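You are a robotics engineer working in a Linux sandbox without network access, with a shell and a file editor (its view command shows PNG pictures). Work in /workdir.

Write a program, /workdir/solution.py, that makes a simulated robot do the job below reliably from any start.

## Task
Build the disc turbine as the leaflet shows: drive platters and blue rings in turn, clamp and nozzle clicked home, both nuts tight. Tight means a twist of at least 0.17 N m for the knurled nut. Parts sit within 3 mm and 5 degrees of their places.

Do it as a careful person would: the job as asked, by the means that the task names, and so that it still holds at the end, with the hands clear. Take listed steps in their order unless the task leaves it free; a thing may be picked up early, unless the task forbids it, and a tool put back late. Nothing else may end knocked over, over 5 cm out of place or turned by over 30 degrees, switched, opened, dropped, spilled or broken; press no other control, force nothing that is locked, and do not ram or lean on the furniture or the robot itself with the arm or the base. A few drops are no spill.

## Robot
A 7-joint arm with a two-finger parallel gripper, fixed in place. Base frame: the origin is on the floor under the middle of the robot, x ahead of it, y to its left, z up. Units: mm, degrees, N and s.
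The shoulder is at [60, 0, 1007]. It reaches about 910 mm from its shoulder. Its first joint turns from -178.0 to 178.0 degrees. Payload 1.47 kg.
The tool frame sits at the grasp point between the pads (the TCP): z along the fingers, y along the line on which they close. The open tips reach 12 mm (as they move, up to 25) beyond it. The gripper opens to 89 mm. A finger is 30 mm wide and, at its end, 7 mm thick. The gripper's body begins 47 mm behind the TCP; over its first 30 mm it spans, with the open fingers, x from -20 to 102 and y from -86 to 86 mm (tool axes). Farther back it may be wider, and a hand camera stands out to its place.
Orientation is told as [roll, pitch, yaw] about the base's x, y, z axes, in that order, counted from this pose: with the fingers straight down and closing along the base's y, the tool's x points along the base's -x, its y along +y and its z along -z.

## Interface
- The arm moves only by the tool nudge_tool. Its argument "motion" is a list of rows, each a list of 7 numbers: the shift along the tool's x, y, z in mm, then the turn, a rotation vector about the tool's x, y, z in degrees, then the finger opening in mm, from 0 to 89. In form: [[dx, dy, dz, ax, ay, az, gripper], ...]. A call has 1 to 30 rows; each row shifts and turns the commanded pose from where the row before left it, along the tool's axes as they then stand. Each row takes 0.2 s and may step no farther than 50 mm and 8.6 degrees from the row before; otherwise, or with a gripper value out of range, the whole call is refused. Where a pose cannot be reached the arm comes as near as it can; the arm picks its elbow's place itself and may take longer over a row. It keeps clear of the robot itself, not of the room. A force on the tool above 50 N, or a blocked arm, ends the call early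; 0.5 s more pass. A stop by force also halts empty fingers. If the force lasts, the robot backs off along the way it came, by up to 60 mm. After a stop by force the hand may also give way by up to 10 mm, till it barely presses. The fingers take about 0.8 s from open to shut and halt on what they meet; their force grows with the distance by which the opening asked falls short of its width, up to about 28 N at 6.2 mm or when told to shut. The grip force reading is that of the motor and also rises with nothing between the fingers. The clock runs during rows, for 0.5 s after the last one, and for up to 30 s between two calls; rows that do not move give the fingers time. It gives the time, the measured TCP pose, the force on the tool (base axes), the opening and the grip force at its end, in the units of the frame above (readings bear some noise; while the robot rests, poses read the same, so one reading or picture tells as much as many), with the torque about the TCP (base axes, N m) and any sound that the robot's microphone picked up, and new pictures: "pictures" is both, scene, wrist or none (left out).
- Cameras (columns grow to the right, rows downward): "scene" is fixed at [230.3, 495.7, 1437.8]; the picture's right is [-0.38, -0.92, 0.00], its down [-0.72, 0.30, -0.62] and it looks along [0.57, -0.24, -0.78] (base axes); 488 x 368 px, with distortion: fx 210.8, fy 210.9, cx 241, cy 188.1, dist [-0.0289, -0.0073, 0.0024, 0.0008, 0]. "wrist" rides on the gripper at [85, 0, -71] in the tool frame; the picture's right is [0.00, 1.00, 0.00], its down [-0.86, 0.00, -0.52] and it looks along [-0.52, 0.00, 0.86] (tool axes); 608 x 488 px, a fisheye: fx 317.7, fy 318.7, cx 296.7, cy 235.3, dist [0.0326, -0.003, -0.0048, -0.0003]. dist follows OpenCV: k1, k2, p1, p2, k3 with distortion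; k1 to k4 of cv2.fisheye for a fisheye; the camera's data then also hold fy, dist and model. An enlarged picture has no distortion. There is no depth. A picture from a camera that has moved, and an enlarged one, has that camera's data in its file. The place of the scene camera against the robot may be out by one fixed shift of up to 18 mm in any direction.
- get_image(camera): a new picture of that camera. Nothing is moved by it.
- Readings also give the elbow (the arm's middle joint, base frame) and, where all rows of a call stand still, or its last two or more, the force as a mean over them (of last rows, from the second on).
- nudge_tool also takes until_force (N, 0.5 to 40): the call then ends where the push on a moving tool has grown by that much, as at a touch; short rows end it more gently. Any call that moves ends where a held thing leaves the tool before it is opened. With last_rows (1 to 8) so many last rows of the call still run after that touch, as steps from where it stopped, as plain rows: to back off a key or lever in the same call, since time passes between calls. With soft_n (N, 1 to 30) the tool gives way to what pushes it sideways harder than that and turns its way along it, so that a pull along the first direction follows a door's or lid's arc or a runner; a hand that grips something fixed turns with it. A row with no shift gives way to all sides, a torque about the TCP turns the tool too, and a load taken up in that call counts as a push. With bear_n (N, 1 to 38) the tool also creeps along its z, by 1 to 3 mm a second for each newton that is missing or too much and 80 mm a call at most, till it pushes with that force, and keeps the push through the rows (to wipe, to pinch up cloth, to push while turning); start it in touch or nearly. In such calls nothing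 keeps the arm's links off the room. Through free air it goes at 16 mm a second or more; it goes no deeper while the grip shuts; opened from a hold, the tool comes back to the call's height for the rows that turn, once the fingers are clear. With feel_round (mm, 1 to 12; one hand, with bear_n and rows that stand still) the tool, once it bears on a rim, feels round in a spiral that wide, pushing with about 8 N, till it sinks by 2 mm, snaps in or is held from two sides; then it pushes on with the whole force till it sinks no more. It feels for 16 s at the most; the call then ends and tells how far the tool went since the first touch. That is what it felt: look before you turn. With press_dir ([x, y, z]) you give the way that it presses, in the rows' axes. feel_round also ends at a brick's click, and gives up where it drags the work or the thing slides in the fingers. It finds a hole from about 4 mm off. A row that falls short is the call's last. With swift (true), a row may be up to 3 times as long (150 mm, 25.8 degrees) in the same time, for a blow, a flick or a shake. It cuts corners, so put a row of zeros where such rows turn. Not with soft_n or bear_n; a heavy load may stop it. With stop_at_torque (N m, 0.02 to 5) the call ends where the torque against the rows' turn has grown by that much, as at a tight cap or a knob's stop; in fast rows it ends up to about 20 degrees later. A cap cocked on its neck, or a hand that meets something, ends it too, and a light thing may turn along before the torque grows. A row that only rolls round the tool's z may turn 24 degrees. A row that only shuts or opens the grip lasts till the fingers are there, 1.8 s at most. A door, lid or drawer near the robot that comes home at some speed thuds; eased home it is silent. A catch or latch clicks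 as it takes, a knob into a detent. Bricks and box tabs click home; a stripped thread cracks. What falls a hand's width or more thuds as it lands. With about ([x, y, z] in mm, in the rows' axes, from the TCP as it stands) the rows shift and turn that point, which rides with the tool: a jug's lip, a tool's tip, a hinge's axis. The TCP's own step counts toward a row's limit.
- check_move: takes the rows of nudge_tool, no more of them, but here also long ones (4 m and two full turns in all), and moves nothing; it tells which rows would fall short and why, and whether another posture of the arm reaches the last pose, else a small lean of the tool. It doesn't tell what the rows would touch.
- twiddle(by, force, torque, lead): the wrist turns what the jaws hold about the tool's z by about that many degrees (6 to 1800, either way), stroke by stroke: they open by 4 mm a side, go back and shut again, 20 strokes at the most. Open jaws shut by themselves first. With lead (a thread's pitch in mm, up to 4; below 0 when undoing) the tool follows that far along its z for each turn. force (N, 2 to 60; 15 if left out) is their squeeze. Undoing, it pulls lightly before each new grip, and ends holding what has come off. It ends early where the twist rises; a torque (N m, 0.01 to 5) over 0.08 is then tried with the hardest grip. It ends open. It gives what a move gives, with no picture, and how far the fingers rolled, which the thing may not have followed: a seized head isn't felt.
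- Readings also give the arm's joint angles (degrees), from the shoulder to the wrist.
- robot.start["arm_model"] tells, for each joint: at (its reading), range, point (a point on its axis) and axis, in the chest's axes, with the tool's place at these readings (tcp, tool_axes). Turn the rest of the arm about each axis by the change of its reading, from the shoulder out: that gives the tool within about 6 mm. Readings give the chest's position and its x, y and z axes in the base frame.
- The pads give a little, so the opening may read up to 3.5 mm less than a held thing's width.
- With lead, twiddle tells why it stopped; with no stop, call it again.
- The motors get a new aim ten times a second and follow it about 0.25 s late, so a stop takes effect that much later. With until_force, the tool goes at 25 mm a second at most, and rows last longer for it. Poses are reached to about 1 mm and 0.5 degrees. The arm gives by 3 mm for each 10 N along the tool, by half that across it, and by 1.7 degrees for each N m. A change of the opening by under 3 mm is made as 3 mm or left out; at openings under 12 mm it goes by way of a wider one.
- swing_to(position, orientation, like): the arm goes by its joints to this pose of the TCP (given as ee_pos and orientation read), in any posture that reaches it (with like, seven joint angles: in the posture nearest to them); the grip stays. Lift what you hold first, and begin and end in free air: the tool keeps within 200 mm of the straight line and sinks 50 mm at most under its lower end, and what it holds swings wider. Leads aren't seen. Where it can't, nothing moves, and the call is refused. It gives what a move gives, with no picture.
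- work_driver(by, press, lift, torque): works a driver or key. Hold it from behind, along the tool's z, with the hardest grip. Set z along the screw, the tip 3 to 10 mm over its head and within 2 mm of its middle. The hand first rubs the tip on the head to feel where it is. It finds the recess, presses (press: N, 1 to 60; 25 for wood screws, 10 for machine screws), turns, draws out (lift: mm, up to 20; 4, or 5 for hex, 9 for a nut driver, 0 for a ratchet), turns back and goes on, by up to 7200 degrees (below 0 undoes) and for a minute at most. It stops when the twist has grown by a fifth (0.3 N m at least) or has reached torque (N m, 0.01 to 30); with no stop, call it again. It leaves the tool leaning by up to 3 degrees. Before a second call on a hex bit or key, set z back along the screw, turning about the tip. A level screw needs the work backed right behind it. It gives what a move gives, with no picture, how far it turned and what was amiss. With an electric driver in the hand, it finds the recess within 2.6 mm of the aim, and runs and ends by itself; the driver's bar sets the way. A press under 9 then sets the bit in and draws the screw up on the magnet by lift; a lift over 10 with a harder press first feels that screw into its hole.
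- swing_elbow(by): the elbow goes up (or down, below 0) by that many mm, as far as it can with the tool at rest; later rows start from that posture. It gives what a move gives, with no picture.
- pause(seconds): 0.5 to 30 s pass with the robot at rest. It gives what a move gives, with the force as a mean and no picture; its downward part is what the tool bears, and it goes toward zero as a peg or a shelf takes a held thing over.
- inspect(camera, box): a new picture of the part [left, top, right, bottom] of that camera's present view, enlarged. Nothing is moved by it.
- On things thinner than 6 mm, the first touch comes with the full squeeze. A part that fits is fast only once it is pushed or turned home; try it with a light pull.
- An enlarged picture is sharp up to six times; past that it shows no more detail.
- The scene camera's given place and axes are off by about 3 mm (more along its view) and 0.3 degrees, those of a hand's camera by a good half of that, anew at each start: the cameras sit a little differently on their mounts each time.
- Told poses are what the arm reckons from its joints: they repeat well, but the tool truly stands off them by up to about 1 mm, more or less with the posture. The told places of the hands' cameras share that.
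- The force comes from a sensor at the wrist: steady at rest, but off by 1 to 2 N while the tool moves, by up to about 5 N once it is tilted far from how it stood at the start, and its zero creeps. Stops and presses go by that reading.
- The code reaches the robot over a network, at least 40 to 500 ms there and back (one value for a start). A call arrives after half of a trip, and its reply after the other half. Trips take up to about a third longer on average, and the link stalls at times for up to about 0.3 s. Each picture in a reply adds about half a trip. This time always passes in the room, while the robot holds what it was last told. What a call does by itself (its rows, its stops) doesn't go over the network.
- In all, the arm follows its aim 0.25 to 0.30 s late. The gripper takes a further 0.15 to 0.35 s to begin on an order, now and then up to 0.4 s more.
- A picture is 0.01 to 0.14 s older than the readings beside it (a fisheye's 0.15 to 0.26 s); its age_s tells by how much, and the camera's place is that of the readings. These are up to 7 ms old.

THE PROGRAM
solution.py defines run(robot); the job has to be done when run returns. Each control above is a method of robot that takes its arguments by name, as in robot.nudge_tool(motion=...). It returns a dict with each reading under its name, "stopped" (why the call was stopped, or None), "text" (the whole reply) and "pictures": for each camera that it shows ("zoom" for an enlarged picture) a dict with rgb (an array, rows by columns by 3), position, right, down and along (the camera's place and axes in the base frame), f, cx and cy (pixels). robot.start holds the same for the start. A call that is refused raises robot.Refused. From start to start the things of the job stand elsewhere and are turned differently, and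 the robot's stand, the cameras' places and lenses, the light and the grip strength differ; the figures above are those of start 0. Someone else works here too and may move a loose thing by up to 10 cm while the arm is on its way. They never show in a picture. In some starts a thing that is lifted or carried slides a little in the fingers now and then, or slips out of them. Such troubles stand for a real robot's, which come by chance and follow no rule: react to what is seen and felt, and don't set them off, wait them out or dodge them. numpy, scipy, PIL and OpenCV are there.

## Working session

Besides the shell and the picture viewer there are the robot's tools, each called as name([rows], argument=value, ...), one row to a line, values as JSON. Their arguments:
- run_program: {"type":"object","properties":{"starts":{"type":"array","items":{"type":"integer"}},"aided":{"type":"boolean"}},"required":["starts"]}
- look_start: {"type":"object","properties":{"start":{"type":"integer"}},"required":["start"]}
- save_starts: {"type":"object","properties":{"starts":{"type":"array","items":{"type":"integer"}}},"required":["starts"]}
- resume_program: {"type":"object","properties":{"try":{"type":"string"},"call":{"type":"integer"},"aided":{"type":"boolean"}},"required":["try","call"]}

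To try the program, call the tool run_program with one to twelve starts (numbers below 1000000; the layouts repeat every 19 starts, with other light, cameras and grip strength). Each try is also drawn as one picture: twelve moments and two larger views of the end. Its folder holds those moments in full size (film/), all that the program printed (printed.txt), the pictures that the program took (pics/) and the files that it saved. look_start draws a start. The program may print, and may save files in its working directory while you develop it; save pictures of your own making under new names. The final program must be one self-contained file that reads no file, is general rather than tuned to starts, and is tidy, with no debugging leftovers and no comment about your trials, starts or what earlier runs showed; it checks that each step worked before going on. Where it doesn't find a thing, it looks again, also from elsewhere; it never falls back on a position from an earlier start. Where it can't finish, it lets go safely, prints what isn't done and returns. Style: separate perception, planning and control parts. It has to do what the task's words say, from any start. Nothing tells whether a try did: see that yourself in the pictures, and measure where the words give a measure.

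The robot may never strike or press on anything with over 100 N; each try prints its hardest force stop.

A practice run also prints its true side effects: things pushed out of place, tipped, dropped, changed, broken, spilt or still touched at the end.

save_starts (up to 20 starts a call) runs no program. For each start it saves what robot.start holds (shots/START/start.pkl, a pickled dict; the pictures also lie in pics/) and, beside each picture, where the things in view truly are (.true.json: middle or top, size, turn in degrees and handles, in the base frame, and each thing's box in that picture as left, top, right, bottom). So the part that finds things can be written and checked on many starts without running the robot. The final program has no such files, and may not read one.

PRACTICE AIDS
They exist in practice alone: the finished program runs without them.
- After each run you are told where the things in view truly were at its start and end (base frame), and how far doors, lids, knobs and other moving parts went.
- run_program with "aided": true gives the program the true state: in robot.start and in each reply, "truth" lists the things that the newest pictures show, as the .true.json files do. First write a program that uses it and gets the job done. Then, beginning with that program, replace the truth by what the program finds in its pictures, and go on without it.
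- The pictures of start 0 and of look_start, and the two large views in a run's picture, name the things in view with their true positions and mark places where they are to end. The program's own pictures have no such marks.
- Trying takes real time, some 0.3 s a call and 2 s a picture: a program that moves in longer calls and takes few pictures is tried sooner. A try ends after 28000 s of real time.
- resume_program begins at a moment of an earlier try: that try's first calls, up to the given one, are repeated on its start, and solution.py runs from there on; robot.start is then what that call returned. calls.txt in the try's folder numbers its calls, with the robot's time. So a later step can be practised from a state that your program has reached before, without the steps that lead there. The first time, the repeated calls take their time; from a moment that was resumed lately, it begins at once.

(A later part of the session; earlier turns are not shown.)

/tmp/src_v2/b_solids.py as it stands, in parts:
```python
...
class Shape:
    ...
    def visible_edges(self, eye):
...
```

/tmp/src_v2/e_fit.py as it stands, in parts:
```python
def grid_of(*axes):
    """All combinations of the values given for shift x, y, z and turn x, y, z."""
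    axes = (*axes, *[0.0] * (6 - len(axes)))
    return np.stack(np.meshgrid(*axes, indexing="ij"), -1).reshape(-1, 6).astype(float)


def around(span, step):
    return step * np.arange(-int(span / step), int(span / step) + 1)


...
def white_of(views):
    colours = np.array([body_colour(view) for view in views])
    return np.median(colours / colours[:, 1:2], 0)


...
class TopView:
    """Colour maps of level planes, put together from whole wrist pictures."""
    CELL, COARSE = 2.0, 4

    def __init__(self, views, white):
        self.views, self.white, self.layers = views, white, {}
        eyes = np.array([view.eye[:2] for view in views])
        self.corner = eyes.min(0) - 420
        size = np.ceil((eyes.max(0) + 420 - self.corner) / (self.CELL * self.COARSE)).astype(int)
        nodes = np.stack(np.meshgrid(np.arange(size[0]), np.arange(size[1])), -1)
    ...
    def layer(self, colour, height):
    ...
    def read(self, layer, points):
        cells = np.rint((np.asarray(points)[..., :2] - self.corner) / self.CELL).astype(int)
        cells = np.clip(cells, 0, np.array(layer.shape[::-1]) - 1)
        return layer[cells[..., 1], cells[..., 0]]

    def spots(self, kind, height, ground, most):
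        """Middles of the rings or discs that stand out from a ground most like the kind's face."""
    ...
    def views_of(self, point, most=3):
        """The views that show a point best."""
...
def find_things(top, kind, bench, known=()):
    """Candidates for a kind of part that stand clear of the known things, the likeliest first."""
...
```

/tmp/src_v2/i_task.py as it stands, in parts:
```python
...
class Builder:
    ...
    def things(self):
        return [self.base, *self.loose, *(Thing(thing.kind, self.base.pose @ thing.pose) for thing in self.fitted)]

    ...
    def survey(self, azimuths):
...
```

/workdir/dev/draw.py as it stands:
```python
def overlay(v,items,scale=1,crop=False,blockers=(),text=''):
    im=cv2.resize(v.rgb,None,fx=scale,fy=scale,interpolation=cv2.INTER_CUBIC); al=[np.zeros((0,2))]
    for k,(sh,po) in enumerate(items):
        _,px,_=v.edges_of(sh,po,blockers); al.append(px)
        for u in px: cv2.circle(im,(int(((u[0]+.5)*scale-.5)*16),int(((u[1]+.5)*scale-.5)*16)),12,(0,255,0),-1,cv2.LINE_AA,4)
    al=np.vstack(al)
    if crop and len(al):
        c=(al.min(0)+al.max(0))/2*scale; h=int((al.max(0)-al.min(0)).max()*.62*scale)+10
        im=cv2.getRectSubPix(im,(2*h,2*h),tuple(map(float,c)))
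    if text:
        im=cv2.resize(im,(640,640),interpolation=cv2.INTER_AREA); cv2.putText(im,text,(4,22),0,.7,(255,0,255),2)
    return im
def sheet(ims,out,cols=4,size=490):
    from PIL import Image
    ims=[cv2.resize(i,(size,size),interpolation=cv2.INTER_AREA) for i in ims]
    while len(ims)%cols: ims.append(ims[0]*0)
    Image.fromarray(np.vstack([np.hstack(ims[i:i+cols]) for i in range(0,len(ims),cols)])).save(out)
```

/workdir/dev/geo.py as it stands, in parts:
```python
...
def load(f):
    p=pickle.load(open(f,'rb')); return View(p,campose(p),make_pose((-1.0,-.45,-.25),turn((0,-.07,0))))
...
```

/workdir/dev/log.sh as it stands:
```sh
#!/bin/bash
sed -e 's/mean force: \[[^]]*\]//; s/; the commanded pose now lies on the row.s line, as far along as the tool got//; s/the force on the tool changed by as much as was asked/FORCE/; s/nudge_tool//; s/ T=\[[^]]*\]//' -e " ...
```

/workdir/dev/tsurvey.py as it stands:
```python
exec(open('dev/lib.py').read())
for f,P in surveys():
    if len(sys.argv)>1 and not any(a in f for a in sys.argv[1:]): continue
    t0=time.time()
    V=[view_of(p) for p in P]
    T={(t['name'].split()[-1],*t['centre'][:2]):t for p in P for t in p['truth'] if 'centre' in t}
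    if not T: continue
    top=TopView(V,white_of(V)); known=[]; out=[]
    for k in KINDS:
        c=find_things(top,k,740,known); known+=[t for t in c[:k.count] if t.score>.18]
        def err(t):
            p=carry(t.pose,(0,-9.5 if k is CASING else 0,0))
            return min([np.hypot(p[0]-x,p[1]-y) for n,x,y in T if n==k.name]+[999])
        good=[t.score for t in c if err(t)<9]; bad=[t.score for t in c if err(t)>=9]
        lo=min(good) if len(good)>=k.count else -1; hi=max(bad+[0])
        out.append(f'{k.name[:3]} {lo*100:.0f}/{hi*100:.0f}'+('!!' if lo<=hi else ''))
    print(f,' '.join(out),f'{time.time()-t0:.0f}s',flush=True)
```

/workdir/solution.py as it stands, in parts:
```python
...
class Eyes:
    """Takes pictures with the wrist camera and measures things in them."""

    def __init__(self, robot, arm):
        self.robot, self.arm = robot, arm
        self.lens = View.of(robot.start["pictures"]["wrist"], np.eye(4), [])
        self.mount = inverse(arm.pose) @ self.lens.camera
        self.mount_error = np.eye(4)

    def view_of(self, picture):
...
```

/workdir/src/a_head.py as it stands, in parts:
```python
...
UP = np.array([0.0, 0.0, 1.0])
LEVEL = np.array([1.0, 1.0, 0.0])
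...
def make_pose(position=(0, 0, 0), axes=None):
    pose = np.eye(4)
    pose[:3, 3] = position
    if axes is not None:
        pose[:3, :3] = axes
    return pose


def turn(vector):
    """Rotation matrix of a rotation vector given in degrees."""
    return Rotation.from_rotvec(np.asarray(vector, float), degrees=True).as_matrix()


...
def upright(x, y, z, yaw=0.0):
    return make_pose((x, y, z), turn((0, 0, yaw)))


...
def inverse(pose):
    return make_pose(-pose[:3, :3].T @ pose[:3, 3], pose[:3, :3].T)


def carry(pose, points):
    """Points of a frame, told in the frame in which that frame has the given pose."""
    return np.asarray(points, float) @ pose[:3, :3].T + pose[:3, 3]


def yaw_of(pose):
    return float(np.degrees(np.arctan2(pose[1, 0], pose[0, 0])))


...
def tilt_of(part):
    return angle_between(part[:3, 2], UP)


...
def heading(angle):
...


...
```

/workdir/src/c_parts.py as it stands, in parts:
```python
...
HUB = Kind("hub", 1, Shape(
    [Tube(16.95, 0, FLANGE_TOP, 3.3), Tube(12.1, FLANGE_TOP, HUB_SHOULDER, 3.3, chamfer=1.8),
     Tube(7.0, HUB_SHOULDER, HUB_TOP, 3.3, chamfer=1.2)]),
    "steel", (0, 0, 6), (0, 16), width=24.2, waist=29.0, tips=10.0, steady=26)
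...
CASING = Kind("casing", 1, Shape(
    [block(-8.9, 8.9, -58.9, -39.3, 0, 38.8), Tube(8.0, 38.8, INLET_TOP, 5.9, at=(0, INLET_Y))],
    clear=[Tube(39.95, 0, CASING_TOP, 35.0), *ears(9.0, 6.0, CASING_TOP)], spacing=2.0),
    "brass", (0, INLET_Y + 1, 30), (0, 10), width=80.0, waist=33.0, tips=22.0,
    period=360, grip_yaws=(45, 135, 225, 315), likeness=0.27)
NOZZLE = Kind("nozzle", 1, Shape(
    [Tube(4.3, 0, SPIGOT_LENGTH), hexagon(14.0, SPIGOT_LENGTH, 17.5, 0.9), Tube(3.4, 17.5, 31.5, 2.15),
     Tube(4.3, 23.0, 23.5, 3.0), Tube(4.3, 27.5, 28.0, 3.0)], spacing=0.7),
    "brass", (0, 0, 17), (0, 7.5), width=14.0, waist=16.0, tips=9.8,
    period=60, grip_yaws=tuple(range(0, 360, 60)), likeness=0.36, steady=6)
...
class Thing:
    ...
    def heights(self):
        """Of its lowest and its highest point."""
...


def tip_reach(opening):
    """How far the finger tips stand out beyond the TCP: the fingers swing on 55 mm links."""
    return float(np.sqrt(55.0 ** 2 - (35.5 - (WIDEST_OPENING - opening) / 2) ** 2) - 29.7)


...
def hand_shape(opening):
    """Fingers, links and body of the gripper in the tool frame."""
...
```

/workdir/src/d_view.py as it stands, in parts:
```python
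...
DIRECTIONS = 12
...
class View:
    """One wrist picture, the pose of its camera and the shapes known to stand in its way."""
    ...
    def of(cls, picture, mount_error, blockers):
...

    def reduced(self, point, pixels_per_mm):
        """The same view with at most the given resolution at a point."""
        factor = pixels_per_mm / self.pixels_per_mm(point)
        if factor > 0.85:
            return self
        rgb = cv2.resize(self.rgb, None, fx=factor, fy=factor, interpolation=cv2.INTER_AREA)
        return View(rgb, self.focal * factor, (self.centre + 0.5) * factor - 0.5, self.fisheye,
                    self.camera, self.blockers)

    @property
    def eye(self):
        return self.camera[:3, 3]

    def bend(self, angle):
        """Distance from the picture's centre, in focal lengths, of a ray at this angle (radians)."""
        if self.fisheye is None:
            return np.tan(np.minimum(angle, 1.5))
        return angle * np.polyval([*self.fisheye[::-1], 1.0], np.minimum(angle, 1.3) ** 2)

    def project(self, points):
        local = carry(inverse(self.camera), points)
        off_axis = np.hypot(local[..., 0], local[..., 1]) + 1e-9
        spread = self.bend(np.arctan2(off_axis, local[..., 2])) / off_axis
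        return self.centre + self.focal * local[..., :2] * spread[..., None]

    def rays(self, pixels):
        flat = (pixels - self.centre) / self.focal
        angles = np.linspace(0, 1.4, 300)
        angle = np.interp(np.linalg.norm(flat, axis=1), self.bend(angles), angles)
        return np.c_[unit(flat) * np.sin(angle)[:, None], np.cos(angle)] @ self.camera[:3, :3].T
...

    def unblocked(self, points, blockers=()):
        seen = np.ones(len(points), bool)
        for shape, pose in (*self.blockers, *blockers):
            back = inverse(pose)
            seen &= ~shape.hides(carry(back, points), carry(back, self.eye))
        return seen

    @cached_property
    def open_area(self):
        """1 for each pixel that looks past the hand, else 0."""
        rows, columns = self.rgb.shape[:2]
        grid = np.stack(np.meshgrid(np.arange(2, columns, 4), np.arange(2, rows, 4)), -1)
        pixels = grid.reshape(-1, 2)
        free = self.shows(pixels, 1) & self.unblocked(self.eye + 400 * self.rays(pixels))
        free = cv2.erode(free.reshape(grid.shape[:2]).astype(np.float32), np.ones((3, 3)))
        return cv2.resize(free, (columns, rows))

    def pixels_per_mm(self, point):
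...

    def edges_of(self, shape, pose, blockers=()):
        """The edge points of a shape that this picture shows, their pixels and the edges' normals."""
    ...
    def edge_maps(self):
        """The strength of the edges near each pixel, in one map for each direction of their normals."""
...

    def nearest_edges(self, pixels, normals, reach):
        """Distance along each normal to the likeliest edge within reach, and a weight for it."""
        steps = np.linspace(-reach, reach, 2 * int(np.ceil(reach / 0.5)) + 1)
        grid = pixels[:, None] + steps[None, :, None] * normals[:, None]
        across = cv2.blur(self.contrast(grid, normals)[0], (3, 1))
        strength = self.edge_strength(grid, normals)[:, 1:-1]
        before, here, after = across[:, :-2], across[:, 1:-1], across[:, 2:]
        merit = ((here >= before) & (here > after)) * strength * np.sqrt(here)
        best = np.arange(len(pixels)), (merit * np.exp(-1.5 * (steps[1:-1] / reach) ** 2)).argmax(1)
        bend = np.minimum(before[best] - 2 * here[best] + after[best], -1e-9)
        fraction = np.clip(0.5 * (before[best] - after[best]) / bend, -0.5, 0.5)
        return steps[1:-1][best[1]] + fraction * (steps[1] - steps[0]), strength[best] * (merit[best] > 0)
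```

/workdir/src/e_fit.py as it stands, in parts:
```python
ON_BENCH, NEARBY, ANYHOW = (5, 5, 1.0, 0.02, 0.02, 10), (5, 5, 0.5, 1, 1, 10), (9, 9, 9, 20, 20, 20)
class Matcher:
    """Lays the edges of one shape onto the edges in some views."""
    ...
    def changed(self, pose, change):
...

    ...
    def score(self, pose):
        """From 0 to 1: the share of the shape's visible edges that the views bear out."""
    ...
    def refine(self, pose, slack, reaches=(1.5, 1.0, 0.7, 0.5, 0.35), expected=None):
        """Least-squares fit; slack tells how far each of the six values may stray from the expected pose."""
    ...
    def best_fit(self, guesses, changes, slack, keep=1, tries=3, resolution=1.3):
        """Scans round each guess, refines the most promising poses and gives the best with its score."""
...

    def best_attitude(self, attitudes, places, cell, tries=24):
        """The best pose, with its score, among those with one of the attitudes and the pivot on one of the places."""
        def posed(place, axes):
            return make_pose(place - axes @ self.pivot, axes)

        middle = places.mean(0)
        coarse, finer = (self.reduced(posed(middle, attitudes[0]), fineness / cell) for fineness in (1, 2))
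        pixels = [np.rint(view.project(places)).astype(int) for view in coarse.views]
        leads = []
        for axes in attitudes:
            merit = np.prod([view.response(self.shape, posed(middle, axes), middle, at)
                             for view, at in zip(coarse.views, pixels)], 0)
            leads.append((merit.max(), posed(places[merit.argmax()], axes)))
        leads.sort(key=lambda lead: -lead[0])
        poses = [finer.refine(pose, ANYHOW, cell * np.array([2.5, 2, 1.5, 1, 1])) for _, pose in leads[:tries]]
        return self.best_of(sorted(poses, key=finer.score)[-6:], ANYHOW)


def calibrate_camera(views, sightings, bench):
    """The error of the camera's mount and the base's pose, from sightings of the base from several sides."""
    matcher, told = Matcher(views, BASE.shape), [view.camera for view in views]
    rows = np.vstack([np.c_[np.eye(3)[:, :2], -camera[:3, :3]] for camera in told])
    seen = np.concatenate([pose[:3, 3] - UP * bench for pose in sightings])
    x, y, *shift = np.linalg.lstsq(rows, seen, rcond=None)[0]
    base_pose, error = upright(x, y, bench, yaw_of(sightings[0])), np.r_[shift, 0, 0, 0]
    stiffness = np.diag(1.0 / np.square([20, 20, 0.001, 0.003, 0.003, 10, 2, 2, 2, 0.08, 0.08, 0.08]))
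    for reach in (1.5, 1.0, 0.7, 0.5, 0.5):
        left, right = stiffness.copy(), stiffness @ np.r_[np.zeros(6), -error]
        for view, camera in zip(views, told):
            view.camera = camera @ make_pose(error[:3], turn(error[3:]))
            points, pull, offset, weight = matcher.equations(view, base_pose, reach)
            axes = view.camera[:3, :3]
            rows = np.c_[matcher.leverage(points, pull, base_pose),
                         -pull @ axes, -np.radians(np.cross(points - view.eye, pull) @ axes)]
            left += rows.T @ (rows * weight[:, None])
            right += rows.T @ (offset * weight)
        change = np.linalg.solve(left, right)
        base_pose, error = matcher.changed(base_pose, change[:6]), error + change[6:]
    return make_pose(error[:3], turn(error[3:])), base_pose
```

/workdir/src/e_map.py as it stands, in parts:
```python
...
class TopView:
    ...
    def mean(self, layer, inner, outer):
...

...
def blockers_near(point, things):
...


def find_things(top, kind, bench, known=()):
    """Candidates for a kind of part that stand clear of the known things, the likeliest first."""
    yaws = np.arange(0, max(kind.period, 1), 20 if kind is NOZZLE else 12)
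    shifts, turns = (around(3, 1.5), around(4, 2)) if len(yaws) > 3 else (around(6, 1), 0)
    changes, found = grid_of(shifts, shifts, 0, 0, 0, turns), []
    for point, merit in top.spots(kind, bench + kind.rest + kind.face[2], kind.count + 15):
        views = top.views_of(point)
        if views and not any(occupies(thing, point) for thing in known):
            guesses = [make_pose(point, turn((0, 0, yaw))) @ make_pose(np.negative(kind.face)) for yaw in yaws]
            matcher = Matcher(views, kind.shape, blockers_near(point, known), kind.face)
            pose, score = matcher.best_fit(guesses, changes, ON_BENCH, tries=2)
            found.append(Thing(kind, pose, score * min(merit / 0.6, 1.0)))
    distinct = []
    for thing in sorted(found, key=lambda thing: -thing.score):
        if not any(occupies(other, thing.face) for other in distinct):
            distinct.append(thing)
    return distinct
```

```bash
cd /workdir && for r in 008_start0 009_start25 009_start27; do echo $r; grep -h '^==\|short by\|  error\|: it \|: the \|: no ' runs/$r/printed.txt | grep -v '^#' | tr -s ' ' | tr '\n' ' ' | sed 's/==/\n/g' | cut -c1-230; echo; done; dev/log.sh runs/009_start27 | sed -n '/== nut 2/,$p' | cut -c1-200 | tail -n 32
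```

```text
008_start0

 hub  short by [ 0.31 0.59 32.03] 
 platter 1  short by [ 0.2 -0.44 -0.15] 
 ring 1  short by [-0.43 0.11 0.98] 
 platter 2  short by [-0.26 -0.04 -0.06] 
 ring 2  short by [-0.12 -0.33 1.05] 
 platter 3  short by [-0.34 -0.94 -0.21] 
 ring 3  short by [ 0.26 -0.68 0.35] 
 platter 4  short by [-0.28 -0.8 -0.67] 
 ring 4  short by [-0.3 0.3 -0.6] 
 platter 5  short by [-0.21 0.09 0.15] 
 clamp  short by [ 0.86 -0.08 4.18]  short by [1.06 0.52 2.08] 
 casing  short by [ 0.27 -0.41 -0.16] 
 nozzle  short by [-0.44 0.26 3.42]  short by [ 0.96 1.26 -1.78] 
 cover  short by [ 0.12 -0.03 0.05] 
 nut 1  short by [-0.2 -0.5 5.88] 
 nut 2  short by [-0.47 -0.13 6.3 ] 

009_start25

 hub  short by [ 0.25 -0.15 0.18]  error [ 0.13 -0.18 -0.22] 0.1 
 platter 1  short by [-0.3 0.3 0.49]  error [0.79 0.06 0.15] 0.3 
 ring 1  short by [ 0.76 -0.47 2.14]  error [ 0.82 -0.04 0.27] 0.4 
 platter 2  short by [-0.44 0.36 0.27]  error [-0.59 -0.1 0.57] 0.2 
 ring 2  short by [-0.43 -0.85 0.86]  error [ 0.46 -0.13 0.35] 0.5 
 platter 3  short by [-0.5 0.35 1.22]  error [0.58 0.31 0.84] 0.2 
 ring 3  short by [ 0.08 -0.03 3.55]  error [-0.14 0.84 0.62] 0.4 
 platter 4  short by [0.69 0.67 1.57]  error [0.98 0.71 0.4 ] 0.1 
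 ring 4  short by [-0.23 -0.2 2.49]  error [-0.37 0.98 0.7 ] 0.0 
 platter 5  short by [0.3 0.23 1.76]  error [-0.74 -0.43 -0. ] 0.2 
 clamp  short by [0.18 0. 2.79]  error [-0.3 0.27 1.36] 0.2 
 casing  short by [-0.88 -0.63 -0.57]  error [ 0.26 0.83 -0.29] 0.2 
 nozzle  short by [-0.56 0.21 4.86]  error [-0.14 -0.49 -0.2 ] 0.6 
 cover  short by [-0.13 0.27 -0.65]  error [-0.22 0.31 -0.36] 0.2 
 nut 1  short by [-0.48 -0.02 10.68] nut 1: it did not go in  short by [0.55 0.49 6.66]  error [-0.48 0.4 0.29] 0.7 
 nut 2  short by [-0.93 0.21 6.13]  error [-1.22 -0.33 0.57] 0.4 

009_start27

 hub  short by [0.18 0.53 0.28]  error [0.26 0.29 0.19] 0.1 
 platter 1  short by [-0.57 0.05 0.22]  error [-1.27 -0.43 0.38] 0.3 
 ring 1  short by [-0.22 -0.72 1.14]  error [-0.47 -0.94 0.04] 0.1 
 platter 2  short by [0.05 0.05 1.18]  error [ 0.17 -0.39 0.46] 0.1 
 ring 2  short by [-0.37 -0.07 2.01]  error [-0.07 -0.85 0.43] 0.1 
 platter 3  short by [ 0.25 -0.19 1.44]  error [-0.13 -0.68 0.26] 0.1 
 ring 3  short by [0.35 0.18 2.02]  error [-0.44 -0.38 0.69] 0.2 
 platter 4  short by [-0.68 -0.64 2.25]  error [-0.71 -0.73 0. ] 0.1 
 ring 4  short by [ 0.62 -0.37 1.3 ]  error [-0.15 -1.09 0.47] 0.1 
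 platter 5  short by [-0.6 -0.08 1.3 ]  error [ 0.22 -0.75 0.14] 0.1 
 clamp clamp: it is no longer where it was seen  short by [-1.42 1.12 1.54]  error [-0.62 0.03 0.8 ] 0.3 
 casing  short by [0. 3.32 2.36]  error [ 0.02 -0.04 0.06] 0.3 
 nozzle  short by [ 0.66 -0.23 4.84]  error [-1.4 -0.15 -1.51] 1.9 nozzle: it does not sit right  error [-1.29 -1. -1. ] 1.5 
 cover  short by [ 0.83 0.08 -0.41]  error [ 1.51 0.31 -0.38] 0.3 
 nut 1  short by [-1.77 -0.15 10.19] nut 1: it did not go in  short by [-0.59 0.08 6.39]  error [-0.55 0.92 0.28] 0.4 
 nut 2  short by [-0.32 0.66 12.39] nut 2: it did not go in  short by [-0.11 -0.25 6.12]  error [-0.02 1.12 0.66] 0.5 

#380 r7 {7} t=732.9 p=[524.1,-87.3,879.8] o=[-0.2,-1.4,-72.3] F=[0.5,0.4,-0.7] w=22.8 J=[-19,7,9,124,-3,49,-116] 
#381 r3 {5} t=734.6 p=[524.1,-87.3,879.6] o=[-0.2,-1.4,-72.3] F=[0.5,0.3,-0.7] w=22.8 J=[-19,7,9,124,-3,49,-116] 
 fit nut score 0.70 at [524.18 -88.82 843.85] yaw -13.0 tilt 0.7 change [-1.12 -0.02 0.9 0.06 0.9 0. ]
 fit base score 0.68 at [ 530.35 -139.67 739.42] yaw 96.8 tilt 0.1 change [ 0.07 -0.31 0.03 -0. -0. -0.01]
#384 r4 {4} t=736.7 p=[524.0,-86.4,859.2] o=[-0.3,-2.0,-72.3] F=[0.5,0.4,-0.4] w=22.8 J=[-18,8,9,126,-4,45,-114] 
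#385 r3 {4} t=738.2 p=[524.1,-86.5,855.3] o=[-0.3,-2.0,-72.3] F=[0.6,0.4,-0.6] w=22.8 J=[-18,9,9,126,-5,44,-114] 
#386 r3 {4} t=739.7 p=[524.1,-86.2,854.6] o=[-0.3,-2.0,-72.3] F=[0.4,0.3,-0.4] w=22.8 J=[-18,9,9,126,-5,44,-114] 
#387 r17 {22,uf: 7.0} t=742.8 p=[523.9,-85.5,847.2] o=[-0.3,-1.9,-72.3] F=[0.1,0.6,0.3] w=22.8 J=[-18,10,9,127,-5,43,-114] stopped in row 12: FORCE
 short by [-0.11 -0.25 6.12]
#388 r12 {5} t=745.6 p=[523.9,-86.3,847.5] o=[-1.3,-1.8,-46.1] F=[1.6,1.6,0.1] w=22.8 J=[-20,10,11,127,-6,43,-140] 
#389 r24 {12,'stop_at_torque': 0.07} t=748.8 p=[522.6,-87.8,846.6] o=[-1.9,0.7,33.5] F=[1.0,1.8,0.0] w=22.8 J=[4,10,-14,127,1,43,136] 
#390 r15 {15} t=753.8 p=[523.7,-86.2,846.8] o=[-1.0,-1.7,-46.2] F=[2.7,1.4,1.8] w=23.2 J=[-20,10,10,127,-5,43,-140] 
#391 r30 {12,'stop_at_torque': 0.07} t=757.7 p=[523.2,-87.2,846.0] o=[-1.8,0.8,33.2] F=[3.0,2.7,0.1] w=22.8 J=[5,10,-16,127,1,43,136] 
#392 r15 {15} t=762.8 p=[524.2,-86.2,846.0] o=[-1.3,-1.7,-46.2] F=[2.9,1.2,0.1] w=23.2 J=[-19,10,9,127,-5,43,-140] 
#393 r27 {12,'stop_at_torque': 0.07} t=766.3 p=[523.5,-87.1,845.3] o=[-2.0,0.8,33.2] F=[3.0,2.3,0.2] w=22.8 J=[6,10,-16,127,1,42,136] 
#394 r16 {15} t=771.1 p=[523.8,-86.0,845.4] o=[-1.2,-2.0,-46.5] F=[-0.1,0.5,2.4] w=23.2 J=[-18,10,9,127,-5,42,-139] 
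#395 r32 {12,'stop_at_torque': 0.07} t=775.3 p=[523.3,-87.3,844.3] o=[-1.7,1.0,33.5] F=[0.8,2.3,-0.2] w=22.8 J=[6,10,-17,127,2,43,135] 
#396 r13 {15} t=780.2 p=[523.7,-85.9,843.6] o=[-1.2,-2.0,-46.5] F=[0.6,0.5,0.2] w=23.2 J=[-18,10,9,127,-5,42,-139] 
#397 r27 {12,'stop_at_torque': 0.07} t=783.7 p=[523.3,-87.4,843.7] o=[-1.7,1.0,33.4] F=[0.8,2.2,0.0] w=22.8 J=[7,10,-17,127,2,43,135] 
#398 r19 {15} t=788.8 p=[523.1,-85.4,842.9] o=[-1.2,-1.8,-46.1] F=[0.4,0.2,0.0] w=23.2 J=[-18,10,9,127,-5,42,-140] 
#399 r42 {12,'stop_at_torque': 0.07} t=793.5 p=[523.2,-87.1,843.2] o=[-1.9,0.8,33.5] F=[2.8,2.4,0.1] w=22.8 J=[7,10,-18,127,2,42,135] 
#400 r13 {15} t=798.0 p=[523.7,-85.8,842.7] o=[-1.1,-1.7,-46.3] F=[0.2,0.3,0.1] w=23.2 J=[-18,10,8,127,-5,42,-140] 
#401 r30 {12,'stop_at_torque': 0.07} t=801.9 p=[523.2,-87.3,841.9] o=[-1.9,1.0,33.8] F=[1.0,1.3,0.1] w=22.8 J=[8,11,-18,127,2,42,135] 
#402 r14 {15} t=806.8 p=[523.0,-85.2,841.3] o=[-1.4,-1.8,-45.9] F=[0.8,0.5,0.1] w=23.2 J=[-18,10,9,127,-6,42,-140] 
#403 r25 {12,'stop_at_torque': 0.07} t=810.0 p=[522.7,-88.1,841.1] o=[-1.7,1.4,51.8] F=[0.8,-0.2,-0.1] w=23.2 J=[2,10,-12,127,0,42,118] stopped in row 12: the torque grew by the amount asked; the comm
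#404 r13 {15} t=814.8 p=[523.1,-85.4,842.0] o=[-1.2,-1.7,-46.3] F=[0.4,0.2,-0.1] w=23.2 J=[-21,10,12,127,-6,42,-139] 
#405 r69 {30,'stop_at_torque': 0.24} t=824.1 p=[524.3,-85.1,841.8] o=[0.6,-1.9,-93.6] F=[1.9,1.0,0.0] w=22.8 J=[-17,10,7,127,-5,42,-93] stopped in row 25: the torque grew by the amount asked; the comm
#406 r6 {1} t=825.4 p=[524.2,-85.1,841.8] o=[0.6,-1.9,-93.5] F=[0.5,0.3,0.1] w=34.8 J=[-17,10,7,127,-5,42,-93] 
#407 r2 {6} t=827.2 p=[524.1,-85.2,879.0] o=[0.6,-1.9,-93.5] F=[0.5,0.2,-0.1] w=34.8 J=[-17,6,8,125,-4,48,-94] 
 fit nut score 0.78 at [524.19 -86.82 806.01] yaw 96.8 tilt 0.5 change [-0.09 1.02 -6.34 0.49 -0.37 0. ]
 error [-0.02 1.12 0.66] 0.5
real 2471 calls 409
```

```bash
cd /workdir && cat runs/*/printed.txt | grep '^#' | sed 's/.*J=\[[^]]*\]//' | sed 's/mean force: \[[^]]*\]//; s/[0-9.-]\+/N/g' | sort | uniq -c | sort -rn | cut -c1-400 | head -20; dev/log.sh runs/009_start20 | grep -B9 -A3 'left the tool' | cut -c1-220; grep -h 'truth.*clamp' runs/009_start27/printed.txt | cut -c1-200; dev/log.sh runs/009_start27 | sed -n '/== clamp/,/no longer/p' | cut -c1-200
```

```text
   1557  
    294 #N rN inspect
    131 #N rN get_image
     84 #N inspect
     84  stopped in row N: the force on the tool changed by as much as was asked; the commanded pose now lies on the row's line, as far along as the tool got
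     11  out of reach, approached as far as the arm can: row N (row N: joint N, N at its end (N is at the shoulder); short by N mm and N degrees)
      9 #N get_image
      8  stopped in row N: the torque grew by the amount asked; the commanded pose is now the measured one
      6  out of reach, approached as far as the arm can: row N (row N: the arm would meet the robot's body; short by N mm and N degrees)
      6   | stops so far: N, the hardest at N N
      5  heard: snap
      4  stopped in row N: the held thing left the tool; the commanded pose is now the measured one
      4   | fingers rolled: N | strokes: N
      2   | stops so far: N, the hardest at N N | stopped in row N: the force on the tool passed its limit at N N (the readings are from after the stop); the commanded pose is now the measured one
      2   | fingers rolled: N | strokes: N | stopped: the twist at the wrist rose to the torque asked for
      1  stops so far: N, the hardest at N N | stopped in row N: the held thing left the tool; the commanded pose is now the measured one
      1  stops so far: N, the hardest at N N | stopped in row N: the force on the tool changed by as much as was asked; the commanded pose now lies on the row's line, as far along as the tool got
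      1  stops so far: N, the hardest at N N
      1  out of reach, approached as far as the arm can: row N (row N: joint N at its end (N is at the shoulder); short by N mm and N degrees)
      1   | the tool went since the first touch: [N, N, N] | stopped in row N: it sank and bears again, or is held from two sides; the commanded pose is now the measured one
#135 r2 {8} t=259.0 p=[596.8,221.6,796.3] o=[0.1,0.0,59.8] F=[0.1,-0.1,0.5] w=46.0 J=[56,41,-40,99,32,52,122] 
 fit ring score 0.82 at [597.47 221.47 757.77] yaw -0.0 tilt 0.0 change [-0.34 -0.28 -0.18 -0. -0. -0. ]
#137 r2 {6,uf: 6.0} t=261.2 p=[596.7,221.2,781.2] o=[0.1,0.0,59.8] F=[-0.1,-0.2,0.3] w=46.0 J=[55,42,-39,99,33,50,122] 
#138 r2 {1} t=263.2 p=[596.7,221.2,781.4] o=[0.1,0.0,59.8] F=[0.0,0.0,0.3] w=32.8 J=[55,42,-39,99,33,50,122] 
#139 r3 {10} t=265.9 p=[596.7,221.4,880.1] o=[0.1,0.0,59.7] F=[-0.3,-0.3,0.2] w=32.8 J=[58,33,-44,96,26,61,126] 
#140 r4 {10} t=268.6 p=[583.9,366.9,879.4] o=[0.0,0.0,78.3] F=[-0.2,-0.2,0.2] w=32.8 J=[59,43,-36,77,26,68,123] 
 truth spacer ring [584,368,858,0] y-26.0
 fit ring score 0.81 at [583.98 368.35 855.84] yaw 18.5 tilt 0.5 change [-0.81 0.22 -0.07 0.18 -0.38 -0.01]
 fit base score 0.77 at [585.36 367.04 739.88] yaw 48.5 tilt 0.0 change [-0.06 -0.05 -0.03 -0. -0. 0.01]
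#143 r6 {7} t=271.4 p=[584.4,366.1,824.9] o=[0.1,0.1,78.3] F=[0.0,-0.1,0.4] w=0.0 J=[59,47,-34,80,28,62,122] stopped in row 7: the held thing left the tool; the commanded pose is now the measured one
ring 3: stopped in row 7: the held thing left the tool; the commanded pose is now the measured one
#144 r3 {1} t=272.9 p=[585.0,366.2,825.6] o=[0.0,0.1,78.3] F=[0.1,0.1,0.3] w=46.0 J=[58,47,-34,80,28,62,122] 
#145 r2 {7} t=275.0 p=[585.1,365.8,881.0] o=[0.0,0.1,78.3] F=[0.1,0.0,0.3] w=46.0 J=[59,43,-35,76,25,68,123] 
#146 r2 {5} t=276.7 p=[585.1,365.8,880.9] o=[0.0,0.1,78.3] F=[0.1,0.1,0.1] w=46.0 J=[59,43,-35,76,25,68,123] 
       truth platter clamp [407, -207, 745, 0] y74.0
       truth platter clamp [531, -138, 858, 0] y91.0
       truth platter clamp [530, -138, 793, 0] y91.0
== clamp
#201 r3 {10} t=368.6 p=[321.8,-209.1,877.7] o=[-0.2,-0.1,43.8] F=[0.3,0.3,-0.1] w=45.2 J=[-12,-21,-27,152,-12,48,107] 
 fit clamp score 0.92 at [ 322.65 -209.42 739.16] yaw -0.0 tilt 0.0 change [ 0.02 0.65 0.66 -0. 0. -0. ]
#203 r3 {8} t=371.2 p=[321.4,-209.0,783.4] o=[-0.1,-0.2,43.8] F=[0.2,0.3,-0.2] w=45.2 J=[-9,-4,-30,157,-4,26,100] 
 truth platter clamp [407,-207,745,0] y74.0
 fit clamp score 0.11 at [ 323.79 -210.49 739.34] yaw -0.0 tilt 0.0 change [ 1.14 -1.08 0.18 0. -0. 0. ]
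clamp: it is no longer where it was seen
```

```bash
cd /workdir && cat > src/f_eyes.py <<'EOF'
def attitudes_of(kind, step=15):
    """The ways in which a part may lie."""
    found = []
    for tilt in range(0, 46 if kind.period > 90 else 91 if kind.reversible else 181, step):
        count = max(1, round(360 * np.sin(np.radians(tilt)) / step))
        for way in np.arange(count) * 360 / count:
            for spin in range(0, kind.period if kind.period > 90 else 1, step):
                found.append(turn(heading(way) * tilt) @ turn(UP * spin))
    return found


def settled(thing):
    """The same thing, told the right way up if it has none, and upright if it is nearly so."""
    middle = make_pose((0, 0, thing.kind.shape.height / 2))
    pose = thing.pose @ middle
    if thing.kind.reversible and tilt_of(pose) > 90:
        pose = pose @ make_pose(axes=turn((180, 0, 0)))
    if np.sin(np.radians(min(tilt_of(pose), 90))) * thing.kind.shape.radius < 0.8:
        pose = upright(*pose[:3, 3], yaw_of(pose))
    return Thing(thing.kind, pose @ inverse(middle), thing.score)


def find_stray(views, kind, point, span, heights, known):
    """A part that lies in any way within span of a point and is none of the known things."""
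    matcher, cell = Matcher(views, kind.shape, blockers_near(point, known)), max(0.9, kind.shape.radius / 16)
    slab = grid_of(around(span, cell), around(span, cell), around(6.1 * cell, cell))[:, :3] + point * LEVEL
    regions = [slab + UP * height for height in np.arange(heights[0] + 5 * cell, heights[1], 13 * cell)]
    found = [Thing(kind, *fit) for fit in matcher.free_fits(attitudes_of(kind), regions, cell)]
    found = [thing for thing in found if not any(thing.is_same(other) for other in known)]
    return settled(max(found, key=lambda thing: thing.score, default=Thing(kind, make_pose(point))))


class Eyes:
    """Takes pictures with the wrist camera and measures things in them."""

    def __init__(self, robot, arm):
        self.robot, self.arm = robot, arm
        self.lens = View.of(robot.start["pictures"]["wrist"], np.eye(4), [])
        self.mount = inverse(arm.pose) @ self.lens.camera
        self.mount_error = np.eye(4)

    def view_of(self, picture):
        return View.of(picture, self.mount_error, [(hand_shape(round(self.arm.width)), self.arm.pose)])

    def whole(self):
        return self.view_of(self.robot.get_image(camera="wrist")["pictures"]["wrist"])

    def enlarged(self, points, margin=8.0):
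        """An enlarged view of some points and a margin round them."""
        self.lens.camera = self.arm.pose @ self.mount
        pixels, size = self.lens.project(points), np.array(self.lens.rgb.shape[1::-1])
        half = np.ptp(pixels, axis=0).max() / 2 + margin * self.lens.pixels_per_mm(points.mean(0))
        half = np.clip(half, 40, 0.42 * size.min())
        middle = np.clip((pixels.min(0) + pixels.max(0)) / 2, half, size - half)
        box = [int(value) for value in (*(middle - half), *(middle + half))]
        picture = self.robot.inspect(camera="wrist", box=box)["pictures"]["zoom"]
        return self.view_of(picture).reduced(points.mean(0), 6.0)

    def measure(self, thing, others, span, view=None, slack=None):
        """A resting thing as a new picture shows it, if it is within span of where it was."""
        view = view or self.enlarged(thing.points, span + 3)
        slack = slack or (ON_BENCH if tilt_of(thing.pose) < 0.5 else NEARBY)
        turns = around(2, 1) if thing.kind.period > 90 else around(30, 10) if thing.kind.period else [0]
        guesses = [thing.pose @ upright(0, 0, 0, yaw) for yaw in turns]
        matcher = Matcher([view], thing.kind.shape, blockers_near(thing.face, others))
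        return Thing(thing.kind, *matcher.best_fit(guesses, grid_of(around(span, 1), around(span, 1)), slack, keep=2))

    def measure_pushed(self, thing):
        """A large thing that has been pushed along the bench, roughly, from a whole picture."""
        guesses = [thing.pose @ upright(0, 0, 0, yaw) for yaw in around(88, 4)]
        shifts = grid_of(around(112, 4), around(112, 4))
        matcher = Matcher([self.whole()], thing.kind.shape)
        return Thing(thing.kind, *matcher.best_fit(guesses, shifts, ON_BENCH, tries=8, resolution=0.35))

    def measure_held(self, kind, hold, span):
        """The part between the fingers, if it has slid by no more than span from its pose in the tool frame."""
        tool = self.arm.pose
        expected = tool @ hold
        view = self.enlarged(carry(expected, kind.shape.points), span + 4)
        matcher = Matcher([view], kind.shape, pivot=(0, 0, max(kind.tips, 0) + 1), axes=tool[:3, :3])
        spins = around(span, 2) if kind.period > 90 else around(3 * span, 6) if kind.period else [0]
        guesses = [matcher.changed(expected @ upright(0, 0, 0, spin), np.array([0, 0, 0, 0, swivel, 0]))
                   for spin in spins for swivel in around(3 * span - 6, 3)]
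        shifts = grid_of(around(span, 1), around(1, 1), around(span, 1))
        return Thing(kind, *matcher.best_fit(guesses, shifts, (2, 1, 0.5, 0.5, 2, 3), keep=2, tries=4))

    def measure_seated(self, kind, seat, depth, others):
        """A part that is on its pin or in its socket, at most depth short of its seat."""
        view = self.enlarged(carry(seat, kind.shape.points), 8 + depth / 4)
        yaws = around(30, 10) if kind is NOZZLE else (0, 180) if kind is CASING else (0,)
        guesses = [seat @ upright(0, 0, height, yaw) for yaw in yaws for height in np.arange(0, depth + 4, 7)]
        shifts = grid_of(around(1, 1), around(1, 1), around(3, 1))
        matcher = Matcher([view], kind.shape, blockers_near(seat[:3, 3], others))
        return Thing(kind, *matcher.best_fit(guesses, shifts, (1, 1, 3, 2, 2, 3)))


EOF
python3 - <<'E'
import re
p='/workdir/src/e_fit.py'; s=open(p).read()
i=s.index('    def best_attitude('); j=s.index('def calibrate_camera')
s=s[:i]+'''    def free_fits(self, attitudes, regions, cell):
        """Likely poses and their scores, from each attitude with the pivot on each place of some small regions."""
        def posed(place, axes):
            return make_pose(place - axes @ self.pivot, axes)

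        coarse, finer = (self.reduced(make_pose(regions[0].mean(0)), fineness / cell) for fineness in (1, 2))
        maps, leads = [view.edge_maps(self.blockers) for view in coarse.views], []
        for places in regions:
            middle, pixels = places.mean(0), [np.rint(view.project(places)).astype(int) for view in coarse.views]
            for axes in attitudes:
                merit = np.prod([view.response(edges, self.shape, posed(middle, axes), middle, at)
                                 for view, edges, at in zip(coarse.views, maps, pixels)], 0)
                leads.append((merit.max(), posed(places[merit.argmax()], axes)))
        leads.sort(key=lambda lead: -lead[0])
        poses = [finer.refine(pose, ANYHOW, cell * np.array([2.5, 2, 1.5, 1, 1])) for _, pose in leads[:40]]
        poses = [self.refine(pose, ANYHOW) for pose in sorted(poses, key=finer.score)[-12:]]
        return [(pose, self.score(pose)) for pose in poses]


'''+s[j:]
open(p,'w').write(s)
p='/workdir/src/d_view.py'; s=open(p).read()
i=s.index('    @cached_property\n    def edge_maps'); j=s.index('    def nearest_edges')
s=s[:i]+'''    def edge_maps(self, known):
        """The strength of the edges that the known shapes do not explain, in one map for each direction."""
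        sightings = [self.edges_of(shape, pose, known) for shape, pose in known]
        maps = []
        for nx, ny, _ in map(heading, np.arange(DIRECTIONS) * 180 / DIRECTIONS):
            across = np.linalg.norm(self.slope_x * nx + self.slope_y * ny, axis=2)
            along = np.linalg.norm(self.slope_y * nx - self.slope_x * ny, axis=2)
            strength = across ** 2 / (across ** 2 + (2.5 * along) ** 2 + (2.5 * self.grain) ** 2)
            explained = np.zeros(strength.shape, np.uint8)
            for _, pixels, normals in sightings:
                columns, rows = np.rint(pixels[np.abs(normals @ (nx, ny)) > 0.85]).astype(int).T
                explained[rows, columns] = 1
            maps.append(np.float32(strength * (1 - 0.75 * cv2.dilate(explained, np.ones((3, 3))))))
        return maps

    def response(self, edge_maps, shape, pose, pivot, pixels):
        """How well the edges of a shape would fit if its pivot lay on each of the pixels."""
        points, tangents = shape.visible_edges(carry(inverse(pose), self.eye))
        ends = self.project(carry(pose, np.stack([points, points + 0.1 * tangents])[:, ::1 + len(points) // 140]))
        run = ends[1] - ends[0]
        directions = np.rint(np.arctan2(run[:, 0], -run[:, 1]) / np.pi * DIRECTIONS).astype(int) % DIRECTIONS
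        corner, size = pixels.min(0), np.ptp(pixels, axis=0) + 1
        middles = np.rint(ends[0] - self.project(pivot)) + corner + (size - 1) / 2
        total = sum(cv2.getRectSubPix(edge_maps[direction], size.tolist(), middle.tolist())
                    for direction, middle in zip(directions, middles))
        return total[pixels[:, 1] - corner[1], pixels[:, 0] - corner[0]] / len(middles)

'''+s[j:]
open(p,'w').write(s)
p='/workdir/src/c_parts.py'; s=open(p).read()
i=s.index('    @property\n    def heights'); j=s.index('def tip_reach')
s=s[:i]+'''    @property
    def points(self):
        return carry(self.pose, self.kind.shape.points)

    @property
    def seen(self):
        return self.score >= self.kind.likeness

    def is_same(self, other):
        return self.kind is other.kind and np.linalg.norm(self.waist - other.waist) < 3


'''+s[j:]
open(p,'w').write(s)
E
timeout 550 python3 dev/tsurvey.py 009 010 013
```

```text
009_start20 bas 56/31 cas 41/11 cov 69/11 pla 70/14 rin 48/13 cla 75/18 hub 51/17 nut -100/61!! noz 35/17 11s
009_start25 bas 66/18 cas 36/13 cov 60/14 pla 58/12 rin 57/11 cla 69/14 hub 51/22 nut -100/59!! noz 29/19 12s
009_start27 bas 66/17 cas 40/11 cov 71/9 pla 63/13 rin 64/11 cla 80/12 hub 53/17 nut -100/65!! noz 28/16 12s
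009_start32 bas 61/20 cas 34/11 cov 64/12 pla 71/11 rin 44/11 cla 72/10 hub -100/14!! nut 60/27 noz 31/19 10s
010_start21 bas 50/25 cas 37/9 cov 74/12 pla 67/15 rin 47/11 cla 71/12 hub 52/20 nut -100/59!! noz 29/14 12s
010_start22 bas 44/23 cas 33/9 cov 48/12 pla 61/12 rin 43/11 cla 63/14 hub 38/18 nut -100/56!! noz 28/13 15s
010_start23 bas 58/17 cas 36/9 cov 64/12 pla 63/15 rin 44/12 cla 71/16 hub 50/18 nut -100/61!! noz 32/14 15s
010_start24 bas 55/24 cas 27/11 cov 74/15 pla 60/16 rin 47/11 cla 81/10 hub 41/15 nut -100/46!! noz 19/18 15s
013_start39 bas 45/28 cas 34/10 cov 47/5 pla 61/15 rin 44/13 cla 57/13 hub 42/12 nut 51/24 noz 27/13 16s
```

```bash
cd /workdir && cat > /tmp/t.py <<'E'
exec(open('dev/lib.py').read())
P=pickle.load(open('runs/009_start32/survey.pkl','rb'))
V=[view_of(p) for p in P]
h=[t for p in P for t in p['truth'] if 'hub' in t['name']]; print(h[:1])
import json
if not h:
    h=[t for t in json.load(open(glob.glob('shots/13/pics/*scene.true.json')[0])) if 'hub' in t['name']]; print(h)
top=TopView(V,white_of(V))
print([(p.round(),round(m,2)) for p,m in top.spots(HUB,746,16)])
print([(t.pose[:3,3].round(),round(t.score,2)) for t in find_things(top,HUB,740)][:5])
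c=np.array(h[0]['centre'],float); cell=np.rint((c[:2]-top.CORNER)/2).astype(int)
ims=[]
for n in ('steel','bench'):
    L=top.layer(n,746)[cell[1]-50:cell[1]+50,cell[0]-50:cell[0]+50]; ims.append(np.dstack([np.uint8(L*255)]*3))
for v in top.views_of(c)[:2]:
    u=v.project(c); ims.append(cv2.getRectSubPix(v.rgb,(160,160),tuple(map(float,u))))
sheet(ims,'/tmp/a.png',4,300)
E
python3 /tmp/t.py
```

```text
[{'name': 'rotor hub', 'centre': [264.0, 235.0, 759.0], 'size': [34.0, 34.0, 38.0], 'yaw': -85.0, 'tilt': 0, 'foot_top_z': [740.0, 778.0]}]
[(array([ 890., -244.,  746.]), 0.8), (array([788., -90., 746.]), 0.65), (array([888.,  10., 746.]), 0.64), (array([672.,   2., 746.]), 0.61), (array([930., -36., 746.]), 0.53), (array([806., -74., 746.]), 0.51), (array([824., 106., 746.]), 0.51), (array([824., -54., 746.]), 0.51), (array([852., -26., 746.]), 0.5), (array([758., 182., 746.]), 0.5), (array([ 836., -128.,  746.]), 0.49), (array([870.,  -8., 746.]), 0.48), (array([872., -92., 746.]), 0.48), (array([908., -56., 746.]), 0.46), (array([ 856., -110.,  746.]), 0.46), (array([632., 522., 746.]), 0.45)]
[(array([666.,   8., 740.]), 0.14), (array([ 885., -242.,  740.]), 0.13), (array([931., -37., 740.]), 0.13), (array([876., -92., 740.]), 0.13), (array([638., 523., 740.]), 0.13)]
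```

View /tmp/a.png

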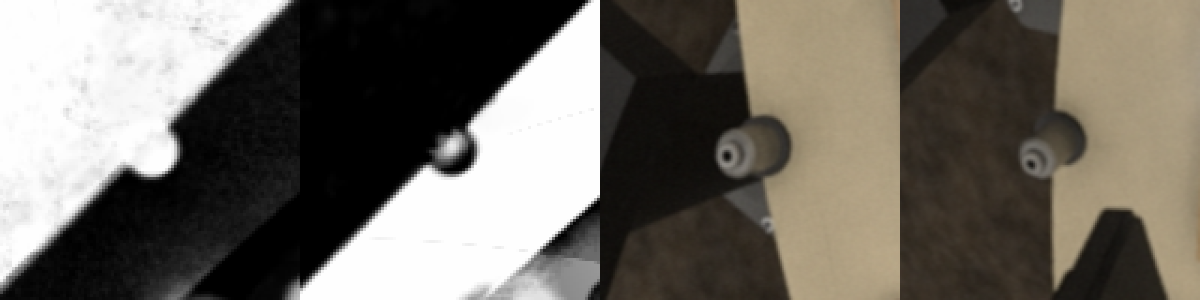

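```bash
cd /workdir && cat >> /tmp/t.py <<'E'
print([(i,p.round(),round(m,2)) for i,(p,m) in enumerate(top.spots(HUB,746,100)) if np.linalg.norm(p[:2]-c[:2])<30], len(list(top.spots(HUB,746,100))))
E
python3 /tmp/t.py | tail -1
```

```text
[(19, array([268., 240., 746.]), 0.4)] 60
```

```bash
cd /workdir && sed -i 's/kind.count + 15/kind.count + (15 if kind.period > 90 else 35)/' src/e_map.py && (timeout 560 python3 dev/tsurvey.py 007 009 011)
```

```text
007_start0 bas 52/22 cas 37/10 cov 71/12 pla 62/12 rin 48/12 cla 76/11 hub 53/16 nut 57/30 noz 31/20 15s
007_start1 bas 52/28 cas 41/11 cov 69/9 pla 73/15 rin 50/11 cla 74/15 hub 47/16 nut -100/59!! noz 32/15 16s
007_start15 bas 51/17 cas 39/7 cov 66/12 pla 54/10 rin 47/8 cla 74/15 hub 43/14 nut -100/53!! noz 21/12 18s
007_start17 bas 63/21 cas 43/11 cov 75/10 pla 56/10 rin 55/12 cla 74/17 hub 50/13 nut -100/49!! noz 29/20 14s
007_start6 bas 57/18 cas 27/13 cov 64/15 pla 59/15 rin 37/12 cla 79/16 hub 45/19 nut 52/28 noz 26/20 17s
007_start8 bas 59/16 cas 32/10 cov 67/11 pla 63/13 rin 58/11 cla 77/11 hub 37/17 nut 46/32 noz 23/12 15s
009_start20 bas 56/31 cas 41/11 cov 69/11 pla 70/14 rin 48/13 cla 75/18 hub 51/18 nut -100/61!! noz 35/17 15s
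009_start25 bas 66/18 cas 36/13 cov 60/14 pla 58/12 rin 57/11 cla 69/14 hub 51/22 nut -100/59!! noz 29/19 18s
009_start27 bas 66/17 cas 40/11 cov 71/9 pla 63/13 rin 64/11 cla 80/12 hub 53/17 nut -100/65!! noz 28/16 16s
009_start32 bas 61/20 cas 34/11 cov 64/12 pla 71/11 rin 44/11 cla 72/10 hub 33/14 nut 60/27 noz 31/19 14s
011_start26 bas 62/18 cas 36/9 cov 66/14 pla 67/12 rin 67/11 cla 75/12 hub 51/15 nut -100/73!! noz 32/17 16s
011_start28 bas 46/21 cas 42/9 cov 72/15 pla 69/15 rin 65/10 cla 71/14 hub 51/17 nut 48/28 noz 34/20 15s
011_start29 bas 44/23 cas 28/9 cov 57/12 pla 57/11 rin 42/11 cla 63/12 hub 52/16 nut 31/20 noz 29/19 16s
011_start30 bas 68/24 cas 43/11 cov 71/12 pla 66/13 rin 54/13 cla 80/11 hub 53/16 nut 62/28 noz 37/20 16s
```

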